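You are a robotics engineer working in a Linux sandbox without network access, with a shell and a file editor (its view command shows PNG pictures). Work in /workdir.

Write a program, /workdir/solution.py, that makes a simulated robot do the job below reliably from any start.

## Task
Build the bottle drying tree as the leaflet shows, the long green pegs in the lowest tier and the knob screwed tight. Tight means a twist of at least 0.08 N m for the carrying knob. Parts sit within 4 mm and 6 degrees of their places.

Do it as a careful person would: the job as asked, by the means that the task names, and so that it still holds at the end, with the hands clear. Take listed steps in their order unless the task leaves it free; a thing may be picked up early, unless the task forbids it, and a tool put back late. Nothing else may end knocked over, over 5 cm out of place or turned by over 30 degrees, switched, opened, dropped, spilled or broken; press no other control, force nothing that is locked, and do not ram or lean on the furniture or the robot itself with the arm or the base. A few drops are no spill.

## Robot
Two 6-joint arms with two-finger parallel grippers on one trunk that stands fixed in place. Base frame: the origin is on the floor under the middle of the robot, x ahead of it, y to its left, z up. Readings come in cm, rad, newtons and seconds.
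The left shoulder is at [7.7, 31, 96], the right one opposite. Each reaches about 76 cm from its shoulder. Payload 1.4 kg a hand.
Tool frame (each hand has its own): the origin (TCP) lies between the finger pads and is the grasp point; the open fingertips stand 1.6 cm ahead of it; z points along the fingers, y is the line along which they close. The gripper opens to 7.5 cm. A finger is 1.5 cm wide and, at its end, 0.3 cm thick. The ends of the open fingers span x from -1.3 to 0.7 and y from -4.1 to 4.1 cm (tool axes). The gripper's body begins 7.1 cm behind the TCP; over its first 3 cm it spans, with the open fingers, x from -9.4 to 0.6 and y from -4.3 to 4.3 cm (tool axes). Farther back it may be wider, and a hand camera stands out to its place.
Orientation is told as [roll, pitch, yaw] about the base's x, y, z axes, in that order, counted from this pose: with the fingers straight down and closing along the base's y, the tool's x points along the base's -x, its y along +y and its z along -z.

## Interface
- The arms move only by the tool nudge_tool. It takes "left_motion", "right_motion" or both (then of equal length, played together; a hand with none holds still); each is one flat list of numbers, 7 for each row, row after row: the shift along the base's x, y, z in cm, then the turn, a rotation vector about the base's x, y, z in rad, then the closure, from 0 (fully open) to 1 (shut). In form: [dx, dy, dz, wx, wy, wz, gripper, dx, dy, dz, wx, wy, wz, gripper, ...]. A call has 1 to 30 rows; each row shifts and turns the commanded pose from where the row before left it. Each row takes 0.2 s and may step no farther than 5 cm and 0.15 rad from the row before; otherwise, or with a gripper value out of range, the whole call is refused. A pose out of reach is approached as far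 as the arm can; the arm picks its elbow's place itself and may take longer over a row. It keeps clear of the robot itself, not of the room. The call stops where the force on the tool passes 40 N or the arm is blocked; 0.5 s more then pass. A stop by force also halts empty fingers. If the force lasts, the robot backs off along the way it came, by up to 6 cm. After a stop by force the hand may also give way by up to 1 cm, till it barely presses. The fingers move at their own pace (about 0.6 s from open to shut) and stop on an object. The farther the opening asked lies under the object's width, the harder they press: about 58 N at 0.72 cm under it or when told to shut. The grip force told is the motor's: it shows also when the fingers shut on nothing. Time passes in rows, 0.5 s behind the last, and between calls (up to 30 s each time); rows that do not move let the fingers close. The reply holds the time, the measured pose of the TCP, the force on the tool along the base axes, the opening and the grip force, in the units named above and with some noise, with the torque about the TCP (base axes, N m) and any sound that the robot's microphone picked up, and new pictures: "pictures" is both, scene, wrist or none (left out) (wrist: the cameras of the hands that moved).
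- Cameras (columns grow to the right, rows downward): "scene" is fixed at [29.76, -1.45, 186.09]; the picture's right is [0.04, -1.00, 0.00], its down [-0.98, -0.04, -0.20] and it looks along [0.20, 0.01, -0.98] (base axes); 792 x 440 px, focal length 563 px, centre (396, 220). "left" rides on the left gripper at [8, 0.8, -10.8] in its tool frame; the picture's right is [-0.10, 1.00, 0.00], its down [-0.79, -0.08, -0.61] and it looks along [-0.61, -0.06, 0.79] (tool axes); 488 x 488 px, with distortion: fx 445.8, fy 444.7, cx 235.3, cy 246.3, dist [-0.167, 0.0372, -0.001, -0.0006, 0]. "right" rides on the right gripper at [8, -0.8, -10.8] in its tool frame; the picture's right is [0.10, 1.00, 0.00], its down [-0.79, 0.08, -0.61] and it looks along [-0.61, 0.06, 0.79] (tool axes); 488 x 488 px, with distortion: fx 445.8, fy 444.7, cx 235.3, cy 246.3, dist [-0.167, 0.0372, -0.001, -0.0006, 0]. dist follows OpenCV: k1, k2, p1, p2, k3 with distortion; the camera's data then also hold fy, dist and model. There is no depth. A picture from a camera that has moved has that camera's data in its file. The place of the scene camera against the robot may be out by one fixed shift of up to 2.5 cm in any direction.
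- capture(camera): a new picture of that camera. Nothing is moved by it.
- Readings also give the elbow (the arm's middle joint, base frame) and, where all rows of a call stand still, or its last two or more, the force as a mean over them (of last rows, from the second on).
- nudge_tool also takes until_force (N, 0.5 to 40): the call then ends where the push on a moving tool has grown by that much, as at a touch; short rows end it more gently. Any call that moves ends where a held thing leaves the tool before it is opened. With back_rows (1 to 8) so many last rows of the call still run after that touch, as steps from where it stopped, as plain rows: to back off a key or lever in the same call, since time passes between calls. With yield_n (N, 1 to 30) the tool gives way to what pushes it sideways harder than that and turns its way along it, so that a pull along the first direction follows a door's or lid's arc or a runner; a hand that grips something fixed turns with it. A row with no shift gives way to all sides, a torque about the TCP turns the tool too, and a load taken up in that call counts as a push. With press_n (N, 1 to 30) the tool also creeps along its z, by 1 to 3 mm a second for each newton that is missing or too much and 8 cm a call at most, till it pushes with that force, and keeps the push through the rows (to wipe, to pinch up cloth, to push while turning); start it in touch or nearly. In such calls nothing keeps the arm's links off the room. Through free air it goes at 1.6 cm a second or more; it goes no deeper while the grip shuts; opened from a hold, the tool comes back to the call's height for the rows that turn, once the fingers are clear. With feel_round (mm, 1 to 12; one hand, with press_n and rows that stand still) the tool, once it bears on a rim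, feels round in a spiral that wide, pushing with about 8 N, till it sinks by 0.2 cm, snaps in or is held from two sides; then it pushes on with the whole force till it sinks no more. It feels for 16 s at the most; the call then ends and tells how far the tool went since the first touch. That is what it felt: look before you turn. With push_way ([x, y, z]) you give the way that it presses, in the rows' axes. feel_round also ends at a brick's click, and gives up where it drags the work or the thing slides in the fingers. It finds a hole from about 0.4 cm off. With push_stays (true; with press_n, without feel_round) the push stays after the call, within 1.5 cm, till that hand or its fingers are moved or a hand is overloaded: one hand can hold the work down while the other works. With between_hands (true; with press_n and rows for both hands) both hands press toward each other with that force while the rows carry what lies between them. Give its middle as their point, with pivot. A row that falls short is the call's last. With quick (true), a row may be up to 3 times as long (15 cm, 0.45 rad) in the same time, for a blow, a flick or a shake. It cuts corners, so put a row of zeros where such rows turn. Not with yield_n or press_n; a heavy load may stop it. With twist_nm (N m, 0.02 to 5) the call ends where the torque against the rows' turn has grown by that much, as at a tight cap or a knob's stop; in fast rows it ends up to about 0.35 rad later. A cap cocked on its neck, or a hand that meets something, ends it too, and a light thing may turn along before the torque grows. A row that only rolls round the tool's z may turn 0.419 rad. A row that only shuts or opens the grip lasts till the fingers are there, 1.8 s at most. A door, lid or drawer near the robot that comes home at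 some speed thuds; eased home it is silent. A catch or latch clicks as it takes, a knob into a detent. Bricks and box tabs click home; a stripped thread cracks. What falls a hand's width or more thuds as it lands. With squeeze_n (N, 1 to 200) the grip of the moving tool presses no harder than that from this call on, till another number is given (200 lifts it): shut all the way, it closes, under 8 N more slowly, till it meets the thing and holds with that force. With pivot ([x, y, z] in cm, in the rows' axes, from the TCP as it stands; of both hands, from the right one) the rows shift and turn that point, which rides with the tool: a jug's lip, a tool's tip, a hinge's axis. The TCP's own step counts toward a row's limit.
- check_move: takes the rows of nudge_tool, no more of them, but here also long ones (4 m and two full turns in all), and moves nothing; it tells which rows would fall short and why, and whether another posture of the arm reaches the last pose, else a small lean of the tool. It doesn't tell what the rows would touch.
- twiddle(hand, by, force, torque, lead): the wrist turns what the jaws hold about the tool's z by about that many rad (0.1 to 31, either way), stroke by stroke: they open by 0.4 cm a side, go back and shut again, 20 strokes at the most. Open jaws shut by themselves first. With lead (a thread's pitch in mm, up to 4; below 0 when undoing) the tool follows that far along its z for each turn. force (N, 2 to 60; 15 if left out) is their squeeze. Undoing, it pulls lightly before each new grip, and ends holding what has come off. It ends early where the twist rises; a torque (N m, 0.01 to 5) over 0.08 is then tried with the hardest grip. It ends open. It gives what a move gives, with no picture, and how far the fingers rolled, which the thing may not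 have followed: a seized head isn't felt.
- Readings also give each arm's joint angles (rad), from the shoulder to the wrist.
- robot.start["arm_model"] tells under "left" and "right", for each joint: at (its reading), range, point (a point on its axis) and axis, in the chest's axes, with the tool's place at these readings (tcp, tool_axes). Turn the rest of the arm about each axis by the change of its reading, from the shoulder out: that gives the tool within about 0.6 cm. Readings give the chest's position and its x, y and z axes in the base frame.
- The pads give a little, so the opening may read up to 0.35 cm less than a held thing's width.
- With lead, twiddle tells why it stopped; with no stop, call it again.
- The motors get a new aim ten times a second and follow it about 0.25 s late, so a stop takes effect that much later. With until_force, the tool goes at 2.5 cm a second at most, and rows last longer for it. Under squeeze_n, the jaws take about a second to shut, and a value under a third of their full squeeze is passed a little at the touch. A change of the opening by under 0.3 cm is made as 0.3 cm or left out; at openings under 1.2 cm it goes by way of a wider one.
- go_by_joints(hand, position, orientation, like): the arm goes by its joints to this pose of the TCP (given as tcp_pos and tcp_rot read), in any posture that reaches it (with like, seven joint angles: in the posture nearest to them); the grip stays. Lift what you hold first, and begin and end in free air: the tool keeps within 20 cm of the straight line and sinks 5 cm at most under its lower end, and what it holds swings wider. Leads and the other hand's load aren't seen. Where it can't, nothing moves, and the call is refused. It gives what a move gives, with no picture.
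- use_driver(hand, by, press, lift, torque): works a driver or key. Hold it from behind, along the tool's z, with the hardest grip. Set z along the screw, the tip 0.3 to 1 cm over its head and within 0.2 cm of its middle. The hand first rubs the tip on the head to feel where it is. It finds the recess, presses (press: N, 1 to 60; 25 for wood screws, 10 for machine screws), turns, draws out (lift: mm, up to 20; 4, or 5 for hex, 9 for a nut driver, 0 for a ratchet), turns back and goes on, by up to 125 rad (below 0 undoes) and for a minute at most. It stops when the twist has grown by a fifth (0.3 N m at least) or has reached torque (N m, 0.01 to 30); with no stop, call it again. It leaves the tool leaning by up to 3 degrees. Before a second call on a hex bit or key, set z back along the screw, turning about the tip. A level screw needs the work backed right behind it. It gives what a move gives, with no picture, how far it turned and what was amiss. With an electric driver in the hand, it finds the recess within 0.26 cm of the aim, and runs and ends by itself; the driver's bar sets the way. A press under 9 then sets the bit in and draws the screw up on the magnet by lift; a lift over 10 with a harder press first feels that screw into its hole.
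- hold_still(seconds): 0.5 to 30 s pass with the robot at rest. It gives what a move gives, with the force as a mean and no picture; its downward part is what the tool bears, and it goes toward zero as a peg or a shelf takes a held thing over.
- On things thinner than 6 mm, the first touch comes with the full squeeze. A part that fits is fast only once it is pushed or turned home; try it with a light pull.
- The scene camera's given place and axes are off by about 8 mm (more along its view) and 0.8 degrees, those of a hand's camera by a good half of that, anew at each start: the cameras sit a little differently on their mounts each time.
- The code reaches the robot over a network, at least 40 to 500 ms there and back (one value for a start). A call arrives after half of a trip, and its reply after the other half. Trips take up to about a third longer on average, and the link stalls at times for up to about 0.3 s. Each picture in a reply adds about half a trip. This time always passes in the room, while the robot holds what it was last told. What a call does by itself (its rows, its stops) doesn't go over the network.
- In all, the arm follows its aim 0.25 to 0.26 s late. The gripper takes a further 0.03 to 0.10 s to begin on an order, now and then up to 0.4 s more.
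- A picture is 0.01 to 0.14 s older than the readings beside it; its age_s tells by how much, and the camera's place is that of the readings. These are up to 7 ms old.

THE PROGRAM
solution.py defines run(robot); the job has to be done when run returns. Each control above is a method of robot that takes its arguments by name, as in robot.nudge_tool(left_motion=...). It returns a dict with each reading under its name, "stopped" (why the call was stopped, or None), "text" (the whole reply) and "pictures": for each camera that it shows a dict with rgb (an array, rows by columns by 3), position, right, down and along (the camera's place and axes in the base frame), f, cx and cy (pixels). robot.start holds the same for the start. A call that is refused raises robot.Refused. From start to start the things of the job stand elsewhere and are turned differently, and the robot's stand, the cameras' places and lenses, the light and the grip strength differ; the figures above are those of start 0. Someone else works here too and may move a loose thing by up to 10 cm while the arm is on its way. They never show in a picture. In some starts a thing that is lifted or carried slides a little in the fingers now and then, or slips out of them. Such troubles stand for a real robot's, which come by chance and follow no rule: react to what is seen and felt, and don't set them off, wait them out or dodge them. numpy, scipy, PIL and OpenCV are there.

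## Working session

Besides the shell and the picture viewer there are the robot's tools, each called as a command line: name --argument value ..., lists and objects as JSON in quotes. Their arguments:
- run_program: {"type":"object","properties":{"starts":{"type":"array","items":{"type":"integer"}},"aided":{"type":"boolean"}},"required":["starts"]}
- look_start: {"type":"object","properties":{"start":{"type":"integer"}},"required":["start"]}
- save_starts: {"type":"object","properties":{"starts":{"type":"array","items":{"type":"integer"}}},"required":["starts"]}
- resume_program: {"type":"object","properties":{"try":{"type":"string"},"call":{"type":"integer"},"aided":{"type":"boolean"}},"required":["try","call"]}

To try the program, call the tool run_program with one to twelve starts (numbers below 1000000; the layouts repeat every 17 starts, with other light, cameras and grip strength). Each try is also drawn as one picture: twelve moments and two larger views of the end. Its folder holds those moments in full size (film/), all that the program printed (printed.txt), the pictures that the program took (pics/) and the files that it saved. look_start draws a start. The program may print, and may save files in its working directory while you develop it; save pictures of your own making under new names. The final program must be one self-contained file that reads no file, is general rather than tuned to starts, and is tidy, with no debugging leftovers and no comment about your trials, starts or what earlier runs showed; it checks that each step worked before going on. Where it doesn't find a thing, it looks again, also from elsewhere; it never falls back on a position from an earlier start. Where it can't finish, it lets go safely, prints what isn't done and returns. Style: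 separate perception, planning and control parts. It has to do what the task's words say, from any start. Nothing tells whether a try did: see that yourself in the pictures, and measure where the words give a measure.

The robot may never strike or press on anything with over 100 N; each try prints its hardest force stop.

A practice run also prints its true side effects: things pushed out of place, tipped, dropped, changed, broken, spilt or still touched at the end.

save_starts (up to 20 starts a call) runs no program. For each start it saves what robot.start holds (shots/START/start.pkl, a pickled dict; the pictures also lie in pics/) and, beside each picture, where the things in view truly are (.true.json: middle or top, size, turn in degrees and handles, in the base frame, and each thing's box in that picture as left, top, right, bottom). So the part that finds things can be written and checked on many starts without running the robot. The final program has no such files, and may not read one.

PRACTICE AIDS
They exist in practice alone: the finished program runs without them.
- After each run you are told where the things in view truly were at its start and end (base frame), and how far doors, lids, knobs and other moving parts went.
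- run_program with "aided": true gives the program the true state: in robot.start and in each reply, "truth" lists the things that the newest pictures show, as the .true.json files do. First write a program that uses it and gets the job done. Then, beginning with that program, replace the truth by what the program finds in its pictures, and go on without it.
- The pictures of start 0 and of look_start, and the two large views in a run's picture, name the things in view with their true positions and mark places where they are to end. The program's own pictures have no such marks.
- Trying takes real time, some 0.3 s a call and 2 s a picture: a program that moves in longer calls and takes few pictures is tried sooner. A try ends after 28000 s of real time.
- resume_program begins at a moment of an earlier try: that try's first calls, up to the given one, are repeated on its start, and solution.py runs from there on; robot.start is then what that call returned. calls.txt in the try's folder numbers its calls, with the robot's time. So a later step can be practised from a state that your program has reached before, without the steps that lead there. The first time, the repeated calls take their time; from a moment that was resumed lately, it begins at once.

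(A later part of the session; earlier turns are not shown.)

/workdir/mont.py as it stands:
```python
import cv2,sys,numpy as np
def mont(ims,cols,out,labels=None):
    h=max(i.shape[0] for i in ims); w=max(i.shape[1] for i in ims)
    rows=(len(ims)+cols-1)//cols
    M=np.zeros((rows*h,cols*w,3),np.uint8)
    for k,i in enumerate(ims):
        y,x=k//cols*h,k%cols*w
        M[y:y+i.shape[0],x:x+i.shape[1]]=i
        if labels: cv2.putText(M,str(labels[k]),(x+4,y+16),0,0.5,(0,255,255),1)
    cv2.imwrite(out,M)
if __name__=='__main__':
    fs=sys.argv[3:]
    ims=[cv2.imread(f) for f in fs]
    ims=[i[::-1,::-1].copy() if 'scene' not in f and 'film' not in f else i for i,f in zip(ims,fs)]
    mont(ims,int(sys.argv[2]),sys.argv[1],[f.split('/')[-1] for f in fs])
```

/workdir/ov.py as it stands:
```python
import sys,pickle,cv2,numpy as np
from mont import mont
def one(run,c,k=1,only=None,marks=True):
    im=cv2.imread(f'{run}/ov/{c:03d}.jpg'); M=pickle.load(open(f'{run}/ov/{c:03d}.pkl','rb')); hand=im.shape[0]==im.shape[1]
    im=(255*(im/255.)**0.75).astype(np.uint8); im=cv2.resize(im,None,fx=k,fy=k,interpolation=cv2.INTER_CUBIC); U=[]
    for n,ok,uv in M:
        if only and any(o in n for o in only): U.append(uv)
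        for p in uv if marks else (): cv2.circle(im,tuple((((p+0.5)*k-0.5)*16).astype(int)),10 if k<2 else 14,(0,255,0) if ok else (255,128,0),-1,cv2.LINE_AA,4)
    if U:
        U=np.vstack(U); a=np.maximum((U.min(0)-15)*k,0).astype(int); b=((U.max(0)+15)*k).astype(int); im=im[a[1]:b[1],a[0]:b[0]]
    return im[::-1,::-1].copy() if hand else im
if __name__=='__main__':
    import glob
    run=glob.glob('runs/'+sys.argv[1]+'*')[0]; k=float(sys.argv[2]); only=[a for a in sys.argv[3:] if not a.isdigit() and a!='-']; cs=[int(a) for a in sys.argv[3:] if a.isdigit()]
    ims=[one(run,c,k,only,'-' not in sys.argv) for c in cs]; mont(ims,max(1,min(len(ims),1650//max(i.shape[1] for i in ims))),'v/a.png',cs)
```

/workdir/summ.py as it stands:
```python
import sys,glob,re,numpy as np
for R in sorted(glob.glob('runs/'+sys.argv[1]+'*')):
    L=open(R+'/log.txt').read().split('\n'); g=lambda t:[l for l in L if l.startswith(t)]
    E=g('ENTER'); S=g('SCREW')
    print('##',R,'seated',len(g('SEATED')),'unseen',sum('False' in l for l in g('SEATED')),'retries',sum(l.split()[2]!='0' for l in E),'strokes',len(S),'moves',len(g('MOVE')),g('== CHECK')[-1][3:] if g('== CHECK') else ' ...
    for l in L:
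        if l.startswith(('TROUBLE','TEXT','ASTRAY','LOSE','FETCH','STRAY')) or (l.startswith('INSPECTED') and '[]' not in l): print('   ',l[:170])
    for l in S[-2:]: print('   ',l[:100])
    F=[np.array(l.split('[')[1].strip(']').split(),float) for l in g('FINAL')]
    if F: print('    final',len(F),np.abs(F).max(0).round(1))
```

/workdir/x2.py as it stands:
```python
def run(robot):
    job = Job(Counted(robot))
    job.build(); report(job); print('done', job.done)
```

run_program --starts '[18,19,20,22,24,25,26,29]' --aided true

```text
start 18: the program ran to its end; ended at 1802 s after 736 calls; force stops 0; side effects: none; picture: runs/018_start18/film.png
truly, at the start (base frame, cm): drip dish middle [58.5, 0.8, 76.7], turned 94.0 degrees; tree tier middle [73.7, 22.8, 78.7], turned -14.0 degrees; long bottle peg middle [42.5, -28.3, 81.3], turned -124.0 degrees; long bottle peg middle [45.1, -24.4, 81.3], turned -124.0 degrees; long bottle peg middle [48.4, 32.1, 81.3], turned -99.0 degrees; long bottle peg middle [47.7, 27.5, 81.3], turned -99.0 degrees; tree tier middle [71.7, 36.2, 78.7], turned -6.0 degrees; short bottle peg middle [38.5, -25.6, 79.5], turned -124.0 degrees; short bottle peg middle [41.1, -21.8, 79.5], turned -124.0 degrees; short bottle peg middle [43.6, -17.9, 79.5], turned -124.0 degrees; short bottle peg middle [47.6, -20.6, 79.5], turned -124.0 degrees; top tier middle [66.9, -20.2, 78.4], turned -94.0 degrees; short bottle peg middle [42.2, 23.7, 79.5], turned -99.0 degrees; short bottle peg middle [42.9, 28.3, 79.5], turned -99.0 degrees; short bottle peg middle [43.6, 32.8, 79.5], turned -99.0 degrees; short bottle peg middle [47.0, 23.0, 79.5], turned -99.0 degrees
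truly, at the end (base frame, cm): drip dish middle [50.1, 1.9, 76.7], turned 112.0 degrees; tree tier middle [50.1, 1.9, 89.7], turned -117.0 degrees; long bottle peg middle [43.5, -0.6, 84.1], turned -98.0 degrees; long bottle peg middle [52.4, -4.7, 84.1], turned -147.0 degrees; long bottle peg middle [47.6, 8.4, 84.1], turned -138.0 degrees; long bottle peg middle [56.7, 4.2, 84.1], turned -171.0 degrees; tree tier middle [50.1, 1.9, 82.2], turned 20.0 degrees; short bottle peg middle [44.5, 0.1, 97.8], turned 149.0 degrees; short bottle peg middle [48.4, 7.5, 97.8], turned 13.0 degrees; short bottle peg middle [55.7, 3.6, 97.8], turned 62.0 degrees; short bottle peg middle [44.9, 4.5, 90.3], turned -145.0 degrees; top tier middle [50.1, 1.9, 96.9], turned 107.0 degrees; short bottle peg middle [51.8, -3.7, 97.8], turned 27.0 degrees; short bottle peg middle [47.5, -3.4, 90.3], turned -2.0 degrees; short bottle peg middle [55.3, -0.8, 90.3], turned 74.0 degrees; short bottle peg middle [52.7, 7.1, 90.3], turned 158.0 degrees
done True

start 19: the program ran to its end; ended at 1921 s after 742 calls; force stops 0; side effects: none; picture: runs/018_start19/film.png
truly, at the start (base frame, cm): drip dish middle [59.8, -4.0, 76.7], turned -92.0 degrees; tree tier middle [65.7, 19.1, 78.7], turned -18.0 degrees; long bottle peg middle [50.7, -41.1, 81.3], turned -100.0 degrees; long bottle peg middle [51.5, -36.6, 81.3], turned -100.0 degrees; long bottle peg middle [50.6, 26.4, 81.3], turned -88.0 degrees; long bottle peg middle [50.8, 21.8, 81.3], turned -88.0 degrees; tree tier middle [76.7, 36.4, 78.7], turned -66.0 degrees; short bottle peg middle [46.0, -40.3, 79.5], turned -100.0 degrees; short bottle peg middle [46.8, -35.7, 79.5], turned -100.0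 degrees; short bottle peg middle [47.6, -31.2, 79.5], turned -100.0 degrees; short bottle peg middle [52.3, -32.1, 79.5], turned -100.0 degrees; top tier middle [63.5, -31.1, 78.4], turned -174.0 degrees; short bottle peg middle [46.2, 17.0, 79.5], turned -88.0 degrees; short bottle peg middle [46.0, 21.6, 79.5], turned -88.0 degrees; short bottle peg middle [45.8, 26.2, 79.5], turned -88.0 degrees; short bottle peg middle [51.0, 17.2, 79.5], turned -88.0 degrees
truly, at the end (base frame, cm): drip dish middle [51.6, 1.3, 76.7], turned 95.0 degrees; tree tier middle [51.6, 1.3, 82.2], turned -177.0 degrees; long bottle peg middle [51.1, 8.3, 84.1], turned 151.0 degrees; long bottle peg middle [44.5, 1.0, 84.1], turned 177.0 degrees; long bottle peg middle [51.9, -5.7, 84.1], turned 116.0 degrees; long bottle peg middle [58.6, 1.7, 84.1], turned 80.0 degrees; tree tier middle [51.6, 1.3, 89.7], turned 137.0 degrees; short bottle peg middle [51.5, 7.1, 97.8], turned 175.0 degrees; short bottle peg middle [45.7, 1.2, 97.8], turned -158.0 degrees; short bottle peg middle [57.4, 1.4, 97.8], turned 49.0 degrees; short bottle peg middle [47.3, 5.3, 90.3], turned -146.0 degrees; top tier middle [51.6, 1.3, 96.9], turned 1.0 degrees; short bottle peg middle [47.6, -3.0, 90.3], turned 108.0 degrees; short bottle peg middle [51.7, -4.6, 97.8], turned 33.0 degrees; short bottle peg middle [55.6, 5.6, 90.3], turned 105.0 degrees; short bottle peg middle [55.8, -2.7, 90.3], turned 148.0 degrees
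Setback: the tier is not seen where it was
done True

start 20: the program ran to its end; ended at 1787 s after 790 calls; force stops 0; side effects: none; picture: runs/018_start20/film.png
truly, at the start (base frame, cm): drip dish middle [65.1, 6.8, 76.7], turned 99.0 degrees; tree tier middle [67.2, 30.6, 78.7], turned -94.0 degrees; long bottle peg middle [49.2, -28.2, 81.3], turned -120.0 degrees; long bottle peg middle [51.4, -24.2, 81.3], turned -120.0 degrees; long bottle peg middle [48.4, 35.4, 81.3], turned -81.0 degrees; long bottle peg middle [49.1, 30.9, 81.3], turned -81.0 degrees; tree tier middle [59.4, 49.8, 78.7], turned -119.0 degrees; short bottle peg middle [45.0, -25.8, 79.5], turned -120.0 degrees; short bottle peg middle [47.3, -21.8, 79.5], turned -120.0 degrees; short bottle peg middle [49.5, -17.8, 79.5], turned -120.0 degrees; short bottle peg middle [53.7, -20.2, 79.5], turned -120.0 degrees; top tier middle [76.3, -16.6, 78.4], turned 105.0 degrees; short bottle peg middle [45.1, 25.6, 79.5], turned -81.0 degrees; short bottle peg middle [44.3, 30.1, 79.5], turned -81.0 degrees; short bottle peg middle [43.6, 34.7, 79.5], turned -81.0 degrees; short bottle peg middle [49.8, 26.3, 79.5], turned -81.0 degrees
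truly, at the end (base frame, cm): drip dish middle [49.5, 1.4, 76.7], turned 164.0 degrees; tree tier middle [49.5, 1.4, 89.7], turned -154.0 degrees; long bottle peg middle [56.2, -0.8, 84.1], turned -75.0 degrees; long bottle peg middle [47.5, -5.3, 84.1], turned -30.0 degrees; long bottle peg middle [51.5, 8.1, 84.1], turned -96.0 degrees; long bottle peg middle [42.8, 3.5, 84.1], turned 31.0 degrees; tree tier middle [49.5, 1.4, 82.2], turned -107.0 degrees; short bottle peg middle [47.5, -4.1, 97.8], turned -158.0 degrees; short bottle peg middle [44.0, 3.4, 97.8], turned -177.0 degrees; short bottle peg middle [52.1, -3.9, 90.3], turned -160.0 degrees; short bottle peg middle [44.2, -1.2, 90.3], turned -70.0 degrees; top tier middle [49.5, 1.4, 96.9], turned 70.0 degrees; short bottle peg middle [54.7, 4.0, 90.3], turned -77.0 degrees; short bottle peg middle [51.5, 6.9, 97.8], turned -104.0 degrees; short bottle peg middle [55.0, -0.7, 97.8], turned 149.0 degrees; short bottle peg middle [46.9, 6.6, 90.3], turned -103.0 degrees
Setback: the green doesn't go in
done True

start 22: the program ran to its end; ended at 2009 s after 781 calls; force stops 0; side effects: none; picture: runs/018_start22/film.png
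truly, at the start (base frame, cm): drip dish middle [57.1, -7.0, 76.7], turned 88.0 degrees; tree tier middle [68.9, 13.5, 78.7], turned -102.0 degrees; long bottle peg middle [55.9, -33.7, 81.3], turned -65.0 degrees; long bottle peg middle [54.0, -29.5, 81.3], turned -65.0 degrees; long bottle peg middle [52.4, 20.6, 81.3], turned -91.0 degrees; long bottle peg middle [52.3, 16.0, 81.3], turned -91.0 degrees; tree tier middle [67.1, 33.4, 78.7], turned 27.0 degrees; short bottle peg middle [51.6, -35.7, 79.5], turned -65.0 degrees; short bottle peg middle [49.6, -31.6, 79.5], turned -65.0 degrees; short bottle peg middle [47.7, -27.4, 79.5], turned -65.0 degrees; short bottle peg middle [52.0, -25.4, 79.5], turned -65.0 degrees; top tier middle [70.2, -33.5, 78.4], turned -98.0 degrees; short bottle peg middle [47.4, 11.5, 79.5], turned -91.0 degrees; short bottle peg middle [47.5, 16.1, 79.5], turned -91.0 degrees; short bottle peg middle [47.6, 20.7, 79.5], turned -91.0 degrees; short bottle peg middle [52.2, 11.4, 79.5], turned -91.0 degrees
truly, at the end (base frame, cm): drip dish middle [51.4, -4.2, 76.7], turned 107.0 degrees; tree tier middle [51.3, -4.2, 89.7], turned 149.0 degrees; long bottle peg middle [44.6, -6.1, 84.1], turned 54.0 degrees; long bottle peg middle [53.1, -11.0, 84.1], turned -52.0 degrees; long bottle peg middle [58.1, -2.4, 84.1], turned -147.0 degrees; long bottle peg middle [49.6, 2.6, 84.1], turned -6.0 degrees; tree tier middle [51.4, -4.2, 82.2], turned 15.0 degrees; short bottle peg middle [48.3, -9.2, 90.3], turned -56.0 degrees; short bottle peg middle [50.1, 1.5, 97.8], turned -157.0 degrees; short bottle peg middle [45.6, -5.4, 97.8], turned -144.0 degrees; short bottle peg middle [46.4, -1.1, 90.3], turned -128.0 degrees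; top tier middle [51.3, -4.2, 96.9], turned -167.0 degrees; short bottle peg middle [56.3, -7.2, 90.3], turned -163.0 degrees; short bottle peg middle [57.1, -2.9, 97.8], turned 158.0 degrees; short bottle peg middle [52.6, -9.9, 97.8], turned 97.0 degrees; short bottle peg middle [54.4, 0.8, 90.3], turned 162.0 degrees
Setback: the tier has slid in the fingers
Setback: the tier is not seen where it was put down
done True

start 24: the program ran to its end; ended at 2139 s after 790 calls; force stops 0; side effects: none; picture: runs/018_start24/film.png
truly, at the start (base frame, cm): drip dish middle [55.9, -3.8, 76.7], turned -83.0 degrees; tree tier middle [58.2, 24.9, 78.7], turned 93.0 degrees; long bottle peg middle [46.3, -33.7, 81.3], turned -105.0 degrees; long bottle peg middle [47.5, -29.3, 81.3], turned -105.0 degrees; long bottle peg middle [47.4, 28.5, 81.3], turned -104.0 degrees; long bottle peg middle [46.3, 24.0, 81.3], turned -104.0 degrees; tree tier middle [68.2, 39.4, 78.7], turned 101.0 degrees; short bottle peg middle [41.7, -32.5, 79.5], turned -105.0 degrees; short bottle peg middle [42.8, -28.1, 79.5], turned -105.0 degrees; short bottle peg middle [44.0, -23.6, 79.5], turned -105.0 degrees; short bottle peg middle [48.7, -24.8, 79.5], turned -105.0 degrees; top tier middle [82.1, -36.4, 78.4], turned 63.0 degrees; short bottle peg middle [40.6, 20.7, 79.5], turned -104.0 degrees; short bottle peg middle [41.7, 25.2, 79.5], turned -104.0 degrees; short bottle peg middle [42.8, 29.6, 79.5], turned -104.0 degrees; short bottle peg middle [45.2, 19.6, 79.5], turned -104.0 degrees
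truly, at the end (base frame, cm): drip dish middle [50.1, 1.5, 76.7], turned -69.0 degrees; tree tier middle [50.1, 1.5, 89.7], turned -27.0 degrees; long bottle peg middle [52.5, -5.1, 84.1], turned -89.0 degrees; long bottle peg middle [43.5, -0.8, 84.1], turned -75.0 degrees; long bottle peg middle [47.7, 8.1, 84.1], turned -139.0 degrees; long bottle peg middle [56.7, 3.8, 84.1], turned -167.0 degrees; tree tier middle [50.1, 1.5, 82.2], turned 109.0 degrees; short bottle peg middle [44.5, -0.2, 97.8], turned -174.0 degrees; short bottle peg middle [48.4, 7.1, 97.8], turned 46.0 degrees; short bottle peg middle [55.7, 3.2, 97.8], turned 41.0 degrees; short bottle peg middle [44.9, 4.2, 90.3], turned -139.0 degrees; top tier middle [50.1, 1.5, 96.9], turned -73.0 degrees; short bottle peg middle [47.4, -3.7, 90.3], turned 131.0 degrees; short bottle peg middle [51.8, -4.1, 97.8], turned 27.0 degrees; short bottle peg middle [55.3, -1.2, 90.3], turned 76.0 degrees; short bottle peg middle [52.7, 6.7, 90.3], turned 157.0 degrees
Setback: the white is not seen where it was
Setback: the white has missed its seat
done True

start 25: the program ran to its end; ended at 369 s after 129 calls; force stops 0; side effects: none; picture: runs/018_start25/film.png
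truly, at the start (base frame, cm): drip dish middle [64.5, -4.4, 76.7], turned -175.0 degrees; tree tier middle [59.7, 17.2, 78.7], turned -89.0 degrees; long bottle peg middle [48.9, -35.2, 81.3], turned -101.0 degrees; long bottle peg middle [49.7, -30.7, 81.3], turned -101.0 degrees; long bottle peg middle [49.7, 24.9, 81.3], turned -90.0 degrees; long bottle peg middle [49.6, 20.3, 81.3], turned -90.0 degrees; tree tier middle [73.7, 31.8, 78.7], turned -5.0 degrees; short bottle peg middle [44.1, -34.3, 79.5], turned -101.0 degrees; short bottle peg middle [45.0, -29.8, 79.5], turned -101.0 degrees; short bottle peg middle [45.9, -25.3, 79.5], turned -101.0 degrees; short bottle peg middle [50.6, -26.2, 79.5], turned -101.0 degrees; top tier middle [67.8, -27.2, 78.4], turned -28.0 degrees; short bottle peg middle [44.8, 15.7, 79.5], turned -90.0 degrees; short bottle peg middle [44.8, 20.3, 79.5], turned -90.0 degrees; short bottle peg middle [44.9, 24.9, 79.5], turned -90.0 degrees; short bottle peg middle [49.6, 15.7, 79.5], turned -90.0 degrees
truly, at the end (base frame, cm): drip dish middle [64.5, -4.4, 76.7], turned -175.0 degrees; tree tier middle [59.7, 17.2, 78.7], turned -89.0 degrees; long bottle peg middle [48.9, -35.2, 81.3], turned -101.0 degrees; long bottle peg middle [49.7, -30.7, 81.3], turned -101.0 degrees; long bottle peg middle [49.7, 24.9, 81.3], turned -90.0 degrees; long bottle peg middle [49.6, 20.3, 81.3], turned -90.0 degrees; tree tier middle [73.7, 31.8, 78.7], turned -5.0 degrees; short bottle peg middle [44.1, -34.3, 79.5], turned -101.0 degrees; short bottle peg middle [45.0, -29.8, 79.5], turned -101.0 degrees; short bottle peg middle [45.9, -25.3, 79.5], turned -101.0 degrees; short bottle peg middle [50.6, -26.2, 79.5], turned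 -101.0 degrees; top tier middle [67.8, -27.2, 78.4], turned -28.0 degrees; short bottle peg middle [44.8, 15.7, 79.5], turned -90.0 degrees; short bottle peg middle [44.8, 20.3, 79.5], turned -90.0 degrees; short bottle peg middle [44.9, 24.9, 79.5], turned -90.0 degrees; short bottle peg middle [49.6, 15.7, 79.5], turned -90.0 degrees
Setback: not found: rack
Setback: not found: rack
Setback: not found: rack
Setback: not found: rack
Setback: not found: rack
Setback: not found: rack
Setback: not found: rack
done False

start 26: the program ran to its end; ended at 2051 s after 786 calls; force stops 0; side effects: none; picture: runs/018_start26/film.png
truly, at the start (base frame, cm): drip dish middle [57.1, 5.4, 76.7], turned -93.0 degrees; tree tier middle [61.8, 26.4, 78.7], turned -110.0 degrees; long bottle peg middle [50.6, -29.0, 81.3], turned -86.0 degrees; long bottle peg middle [50.2, -24.4, 81.3], turned -86.0 degrees; long bottle peg middle [45.8, 31.6, 81.3], turned -105.0 degrees; long bottle peg middle [44.6, 27.1, 81.3], turned -105.0 degrees; tree tier middle [56.6, 41.3, 78.7], turned 1.0 degrees; short bottle peg middle [45.8, -29.4, 79.5], turned -86.0 degrees; short bottle peg middle [45.4, -24.8, 79.5], turned -86.0 degrees; short bottle peg middle [45.1, -20.2, 79.5], turned -86.0 degrees; short bottle peg middle [49.9, -19.8, 79.5], turned -86.0 degrees; top tier middle [61.3, -17.2, 78.4], turned -71.0 degrees; short bottle peg middle [38.8, 23.9, 79.5], turned -105.0 degrees; short bottle peg middle [39.9, 28.3, 79.5], turned -105.0 degrees; short bottle peg middle [41.1, 32.8, 79.5], turned -105.0 degrees; short bottle peg middle [43.4, 22.7, 79.5], turned -105.0 degrees
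truly, at the end (base frame, cm): drip dish middle [50.2, 0.4, 76.7], turned 121.0 degrees; tree tier middle [50.2, 0.4, 89.7], turned 162.0 degrees; long bottle peg middle [46.9, 6.6, 84.1], turned 163.0 degrees; long bottle peg middle [44.1, -3.1, 84.1], turned -170.0 degrees; long bottle peg middle [53.7, -5.7, 84.1], turned 53.0 degrees; long bottle peg middle [56.4, 3.7, 84.1], turned 47.0 degrees; tree tier middle [50.2, 0.4, 82.2], turned -151.0 degrees; short bottle peg middle [47.7, 5.7, 97.8], turned -179.0 degrees; short bottle peg middle [45.0, -2.2, 97.8], turned -147.0 degrees; short bottle peg middle [55.5, 2.9, 97.8], turned 49.0 degrees; short bottle peg middle [44.6, 2.1, 90.3], turned -121.0 degrees; top tier middle [50.2, 0.4, 96.9], turned 116.0 degrees; short bottle peg middle [52.8, -4.9, 97.8], turned 33.0 degrees; short bottle peg middle [48.4, -5.2, 90.3], turned -5.0 degrees; short bottle peg middle [55.8, -1.4, 90.3], turned 85.0 degrees; short bottle peg middle [52.0, 6.0, 90.3], turned 166.0 degrees
Setback: the green has missed its seat
done True

start 29: the program ran to its end; ended at 1748 s after 727 calls; force stops 0; side effects: none; picture: runs/018_start29/film.png
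truly, at the start (base frame, cm): drip dish middle [58.7, -3.2, 76.7], turned -109.0 degrees; tree tier middle [64.8, 22.5, 78.7], turned -27.0 degrees; long bottle peg middle [46.7, -33.5, 81.3], turned -62.0 degrees; long bottle peg middle [44.6, -29.4, 81.3], turned -62.0 degrees; long bottle peg middle [48.0, 27.9, 81.3], turned -66.0 degrees; long bottle peg middle [49.8, 23.7, 81.3], turned -66.0 degrees; tree tier middle [64.6, 44.5, 78.7], turned -27.0 degrees; short bottle peg middle [42.5, -35.7, 79.5], turned -62.0 degrees; short bottle peg middle [40.4, -31.7, 79.5], turned -62.0 degrees; short bottle peg middle [38.2, -27.6, 79.5], turned -62.0 degrees; short bottle peg middle [42.5, -25.4, 79.5], turned -62.0 degrees; top tier middle [60.5, -27.2, 78.4], turned 116.0 degrees; short bottle peg middle [47.3, 17.6, 79.5], turned -66.0 degrees; short bottle peg middle [45.4, 21.8, 79.5], turned -66.0 degrees; short bottle peg middle [43.6, 26.0, 79.5], turned -66.0 degrees; short bottle peg middle [51.7, 19.5, 79.5], turned -66.0 degrees
truly, at the end (base frame, cm): drip dish middle [50.0, 0.5, 76.7], turned 25.0 degrees; tree tier middle [50.0, 0.5, 89.7], turned 157.0 degrees; long bottle peg middle [56.5, 3.2, 84.1], turned 106.0 degrees; long bottle peg middle [47.3, 7.0, 84.1], turned 107.0 degrees; long bottle peg middle [43.6, -2.2, 84.1], turned 71.0 degrees; long bottle peg middle [52.8, -5.9, 84.1], turned 48.0 degrees; tree tier middle [50.0, 0.5, 82.2], turned 23.0 degrees; short bottle peg middle [44.7, 2.8, 90.3], turned -138.0 degrees; short bottle peg middle [48.0, 6.0, 97.8], turned -146.0 degrees; short bottle peg middle [44.6, -1.6, 97.8], turned -137.0 degrees; short bottle peg middle [52.4, 5.9, 90.3], turned 111.0 degrees; top tier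 middle [50.1, 0.5, 96.9], turned 21.0 degrees; short bottle peg middle [47.7, -4.9, 90.3], turned 150.0 degrees; short bottle peg middle [55.5, 2.6, 97.8], turned 156.0 degrees; short bottle peg middle [52.1, -5.0, 97.8], turned 159.0 degrees; short bottle peg middle [55.4, -1.8, 90.3], turned 57.0 degrees
done True
```

```bash
cd /workdir; python3 summ.py 018
```

```text
## runs/018_start18 seated 16 unseen 0 retries 0 strokes 30 moves 6 CHECKPOINT 736 step t=1801.4 cpu=82
    SCREW 0.74 twist 0.27 followed 25.9 1 0
    SCREW 0.65 twist 0.27 followed 63.4 2 0
    final 16 [0.3 0.2 1.  1.6 1.  1.1]
## runs/018_start19 seated 16 unseen 0 retries 0 strokes 30 moves 6 CHECKPOINT 742 step t=1921.1 cpu=84
    TROUBLE 200 the tier is not seen where it was
    LOSE 202 tier17 [77.73 36.61 73.84]
    SCREW 0.99 twist 0.23 followed 12.8 1 0
    SCREW 0.44 twist 0.24 followed 71.1 2 0
    final 16 [0.4 0.5 1.3 1.4 1.4 1.3]
## runs/018_start20 seated 16 unseen 0 retries 7 strokes 30 moves 4 CHECKPOINT 790 step t=1786.8 cpu=92
    TROUBLE 223 the green doesn't go in
    SCREW 0.39 twist 0.24 followed 20.5 1 0
    SCREW 0.01 twist 0.26 followed 64.8 2 0
    final 16 [0.4 0.4 1.  1.2 1.5 1.5]
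## runs/018_start22 seated 16 unseen 0 retries 0 strokes 30 moves 6 CHECKPOINT 781 step t=2009.2 cpu=92
    TROUBLE 220 the tier has slid in the fingers
    TROUBLE 232 the tier is not seen where it was put down
    LOSE 234 tier15 [64.97 22.49 73.83]
    SCREW 0.52 twist 0.26 followed 23.1 1 0
    SCREW 0.45 twist 0.21 followed 60.7 2 0
    final 16 [0.3 0.2 1.  1.4 1.2 1.1]
## runs/018_start24 seated 16 unseen 0 retries 2 strokes 30 moves 6 CHECKPOINT 790 step t=2139.1 cpu=93
    TROUBLE 349 the white is not seen where it was
    FETCH top_tier15 right 1.823461058540981 1.9
    LOSE 396 knob18 [ 62.47 -31.14  73.91]
    TROUBLE 443 the white has missed its seat
    SCREW 0.66 twist 0.2 followed 9.9 1 0
    SCREW 0.5 twist 0.19 followed 64.3 2 0
    final 16 [0.3 0.4 1.5 1.5 1.2 1.2]
## runs/018_start25 seated 0 unseen 0 retries 0 strokes 0 moves 0 CHECKPOINT 129 trouble t=368.8 cpu=25
    LOSE 51 rack8 [ 30.44 -54.88  73.88]
    TROUBLE 51 not found: rack
    LOSE 64 rack8 [ 30.47 -54.82  73.89]
    TROUBLE 64 not found: rack
    LOSE 77 rack8 [ 30.42 -54.73  73.89]
    TROUBLE 77 not found: rack
    LOSE 90 rack8 [ 30.43 -54.89  73.9 ]
    TROUBLE 90 not found: rack
    LOSE 103 rack8 [ 30.46 -54.82  73.9 ]
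    TROUBLE 103 not found: rack
    LOSE 116 rack8 [ 30.44 -54.79  73.9 ]
    TROUBLE 116 not found: rack
    LOSE 129 rack8 [ 30.5  -54.98  73.91]
    TROUBLE 129 not found: rack
## runs/018_start26 seated 16 unseen 0 retries 0 strokes 30 moves 7 CHECKPOINT 786 step t=2050.5 cpu=93
    TROUBLE 144 the green has missed its seat
    LOSE 149 dish0 [50.27  1.01 73.9 ]
    SCREW 0.79 twist 0.27 followed 5.7 1 0
    SCREW 0.51 twist 0.22 followed 61.2 2 0
    final 16 [0.2 0.3 1.  1.5 1.5 1.4]
## runs/018_start29 seated 16 unseen 0 retries 1 strokes 30 moves 4 CHECKPOINT 727 step t=1748.1 cpu=81
    SCREW 0.66 twist 0.24 followed -4.9 1 0
    SCREW 0.37 twist 0.3 followed -3.8 2 0
    final 16 [0.5 0.4 1.  1.3 1.3 1.9]
```

```bash
cd /workdir && grep 'ADOPT\|rack' runs/018_start25/log.txt | head -24 | cut -c1-130; echo; grep -A40 'SCREW 1\.[0-4]' runs/018_start29/log.txt | tail -42 | head -34| cut -c1-120; python3 - <<'E'
import json
for l in open('/workdir/runs/018_start29/truth.txt').readlines()[-6:]:
    n,j=l.split(' ',1); T=json.loads(j); T=T['things'] if isinstance(T,dict) else T
    print(n,T[0]['centre'],T[0]['yaw'])
E
ls runs/018_start25/pics | head -5; python3 -c "
import cv2,glob
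f=sorted(glob.glob('runs/018_start25/ov/*.jpg'))[0]; print(f)"; python3 ov.py 018_start25 1 $(ls runs/018_start25/ov | head -1 | cut -c1-3)
```

```text
ADOPT 3 bare_dish0 [66.4 -4.4  0. ] 0
ADOPT 3 rack1 [ 48.4 -30.4   0. ] 84
   c3 rack1        ok  sh0.91 q0.89 t0.59 s2.2 mm[ 0.8  1.9 -4.8] deg[-0.3  2.   4.8]
ADOPT 3 bare_tier15 [ 69.2 -26.8   0. ] 60
ADOPT 3 bare_tier16 [60.8 18.   0. ] 0
ADOPT 3 bare_tier17 [75.2 32.8  0. ] 0
ADOPT 3 knob18 [ 60.  -41.6   0. ] 0
   c5 rack1        BAD sh0.11 q0.80 t0.01 s4.0 mm[ 9.5 -4.9 10.2] deg[ 1.8  1.1 -1.5]
   c13 rack1        BAD sh0.85 q0.98 t0.03 s1.9 mm[-0.4 -0.6 -1.9] deg[-0.2  0.1  0. ]
   c15 rack1        BAD sh0.12 q1.00 t0.00 s1.7 mm[ 1.7 -0.4  0.3] deg[ 0.   0.1 -0. ]
   c22 rack1        BAD sh0.09 q1.00 t1.00 s1.6 mm[ 1.7 -0.9  1.2] deg[ 0.2  0.2 -0.1]
   c32 rack1        ok  sh0.70 q0.94 t0.54 s3.4 mm[0.7 1.8 0.7] deg[-0.   0.2 -0.2]
   c34 rack1        ok  sh0.80 q0.96 t0.72 s2.3 mm[-0.9  0.  -0. ] deg[-0.3 -0.  -0.3]
   c41 rack1        ok  sh0.61 q0.99 t0.89 s1.9 mm[-0.3  0.8  0.7] deg[-0.1 -0.  -0.1]
   c45 rack1        ok  sh0.84 q0.98 t0.44 s0.7 mm[-0.3  0.5 -0.4] deg[-0.1  0.  -0.1]
ADOPT 45 rack8 [ 31.2 -54.8   0. ] -84
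   c45 rack8        ok  sh0.29 q0.62 t1.00 s1.8 mm[-3.4 -6.9 -0.6] deg[ 0.2 -4.7  3.9]
   c48 rack8        BAD sh0.79 q0.22 t0.51 s5.9 mm[-1.2 -5.5 -2.4] deg[ 0.6  0.2 -0.3]
   c50 rack8        BAD sh0.92 q0.46 t0.23 s23.2 mm[13.6 -0.7 -0.8] deg[0.2 0.6 1.2]
LOSE 51 rack8 [ 30.44 -54.88  73.88]
TROUBLE 51 not found: rack
   c52 rack1        ok  sh0.92 q0.83 t0.63 s1.5 mm[ 0.2  0.4 -2.4] deg[-0.1  0.1  0. ]
   c54 rack1        ok  sh0.61 q0.99 t0.87 s1.2 mm[-0.2  0.5  0.5] deg[-0.1 -0.  -0.1]
   c58 rack1        ok  sh0.84 q0.96 t0.45 s0.9 mm[-0.4  0.2 -0.4] deg[-0.1  0.1 -0.1]

SCREW 1.28 twist -0.03 followed -0.1 0 0
   c702 top_tier15   ok  sh0.30 q0.70 t1.00 s0.9 mm[ 0.2 -0.1  0.1] deg[ 0.3 -1.2  0.2]
   c702 knob18       ok  sh1.00 q0.70 t0.91 s1.4 mm[ 0.  -0.5 -0.2] deg[ 0.4 -0.1  0.1]
   c706 dish0        ok  sh0.53 q0.81 t0.94 s0.0 mm[-0.2  0.5 -0. ] deg[ 0. -0. -0.]
   c706 tier17       ok  sh0.27 q0.92 t1.00 s1.0 mm[ 0.8 -0.7  0.1] deg[-0.1 -0.   0.1]
   c706 green5       ok  sh0.79 q0.95 t0.99 s0.1 mm[ 0.  -0.2 -0. ] deg[-0.1 -0.   0.1]
   c706 green10      ok  sh0.79 q0.96 t1.00 s0.3 mm[-0.3 -0.1  0. ] deg[-0.1  0.1 -0.1]
   c706 green12      ok  sh0.57 q0.97 t0.89 s0.1 mm[-0.3 -0.1 -0. ] deg[ 0.  -0.  -0.1]
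SCREW 0.86 twist -0.01 followed -0.0 0 0
   c708 top_tier15   ok  sh0.29 q0.75 t1.00 s1.4 mm[-0.2 -0.2  0. ] deg[ 0.5 -1.4  0.2]
   c708 knob18       ok  sh1.00 q0.70 t0.92 s2.0 mm[ 0.  -0.2 -0.6] deg[-0.6  0.   0.1]
   c712 dish0        ok  sh0.52 q0.83 t0.88 s0.9 mm[-0.8 -3.6  0.8] deg[ 0. -0.  0.]
   c712 tier17       ok  sh0.27 q0.53 t1.00 s5.3 mm[-0.5 -1.2  0.2] deg[-0.1 -1.2 -6.1]
   c712 green5       BAD sh0.79 q0.15 t0.00 s0.3 mm[-0.3 -0.4  0. ] deg[-0.1  0.1  0.5]
   c712 green10      BAD sh0.79 q0.42 t0.00 s5.1 mm[-0.1 -1.7  0.2] deg[-0.3 -0.4 -2.8]
   c712 green12      BAD sh0.29 q0.52 t0.00 s2.3 mm[ 1.6  0.5 -0.1] deg[0.  0.2 2.1]
SCREW 0.66 twist 0.24 followed -4.9 1 0
   c714 top_tier15   ok  sh0.34 q0.51 t1.00 s1.2 mm[-1.2  0.2 -0.2] deg[ 0.5  0.2 -0.1]
   c714 knob18       ok  sh1.00 q0.70 t0.96 s0.8 mm[ 0.  -0.3 -0.2] deg[-0.1  0.   0.3]
   c718 dish0        ok  sh0.52 q0.78 t0.87 s1.5 mm[-0.1 -5.   1. ] deg[0. 0. 0.]
   c718 tier17       ok  sh0.26 q0.71 t1.00 s10.7 mm[-1.7 -2.8  0.4] deg[-0.3 -0.5 -3.2]
   c718 green5       BAD sh0.79 q0.39 t0.00 s3.7 mm[-1.3 -1.3  0.1] deg[-0.   0.2  1.3]
   c718 green7       ok  sh0.17 q0.78 t1.00 s0.9 mm[ 0.3 -1.  -0. ] deg[-0.2  0.2  1.1]
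   c718 green10      ok  sh0.79 q0.89 t0.98 s20.9 mm[ 1.  -2.5  0.3] deg[-1.2 -0.9 -2.8]
   c718 green12      BAD sh0.15 q0.97 t0.00 s1.5 mm[-0.8 -0.2  0. ] deg[ 0.  -0.1 -0.3]
SCREW 0.37 twist 0.3 followed -3.8 2 0
== CHECKPOINT 721 step t=1726.9 cpu=79
   c722 dish0        ok  sh0.59 q0.81 t1.00 s2.3 mm[0.6 0.8 0. ] deg[-0. -0. -0.]
   c722 rack1        ok  sh1.00 q0.96 t1.00 s0.1 mm[-0.   0.  -0.1] deg[-0.   0.  -0.1]
   c722 rack8        ok  sh0.94 q0.90 t1.00 s0.1 mm[-0.1 -0.1 -0.1] deg[ 0. -0. -0.]
   c724 dish0        ok  sh0.18 q0.77 t0.88 s1.7 mm[-2.2  0.4 -0.1] deg[-0.  -0.2 -0.1]
   c724 top_tier15   ok  sh0.64 q0.80 t1.00 s1.8 mm[-0.8  0.6  1.5] deg[-0.1  1.7 -0.5]
   c724 tier16       ok  sh0.41 q0.82 t0.89 s3.4 mm[-0.3 -0.5  0.3] deg[-0.   1.7 -0.7]
   c724 tier17       ok  sh0.35 q0.68 t1.00 s4.7 mm[ 0.3  0.4 -0.2] deg[-0.2  1.9 -0.4]
694 [49.4, -0.2, 76.7] 102.0
700 [49.4, -0.2, 76.7] 102.0
706 [49.4, -0.2, 76.7] 102.0
712 [49.6, 0.1, 76.7] 87.0
718 [50.0, 0.5, 76.7] 25.0
722 [50.0, 0.5, 76.7] 25.0
000_left.json
000_left.png
000_right.json
000_right.png
000_scene.json
runs/018_start25/ov/003.jpg
```

View /workdir/v/a.png

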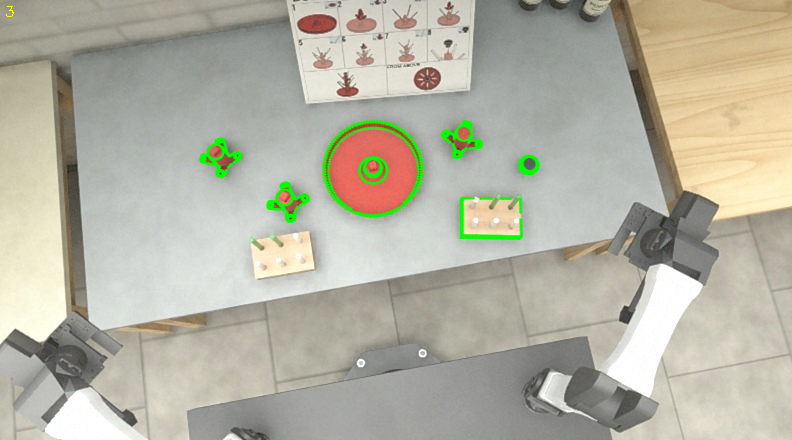

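```bash
cd /workdir && ls && wc -l src/*.py hooks.py x2.py && ls runs | tail -30
```

```text
__pycache__
build.py
cal.pkl
dev.py
dry
dry.py
ed.py
handviews.pkl
hooks.py
kin.py
layouts.pkl
mont.py
old
ov.py
pics
runs
shots
solution.py
src
start0
summ.py
t0.py
t1.py
t10.py
t11.py
t12.py
t13.py
t14.py
t15.py
t16.py
t17.py
t2.py
t20.py
t21.py
t22.py
t23.py
t24.py
t3.py
t4.py
t5.py
t6.py
t7.py
t8.py
t9.py
v
vis.py
x1.py
x2.py
x3.py
   128 src/a_geometry.py
   228 src/b_parts.py
   109 src/c_arm.py
   264 src/d_world.py
   343 src/e_vision.py
    78 src/f_stock.py
   143 src/g_planning.py
   224 src/g_planning2.py
   159 src/h_control.py
   448 src/i_job.py
    81 hooks.py
     3 x2.py
  2208 total
002_start3
003_start4
004_start11
004_start4
005_start11
006_start11
007_start11
008_start11
009_start11
010_start11
011_start11
012_start11
013_start11
014_start11
015_start17
015_start21
015_start23
015_start27
016_start21
017_start21
018_start18
018_start19
018_start20
018_start22
018_start24
018_start25
018_start26
018_start29
```

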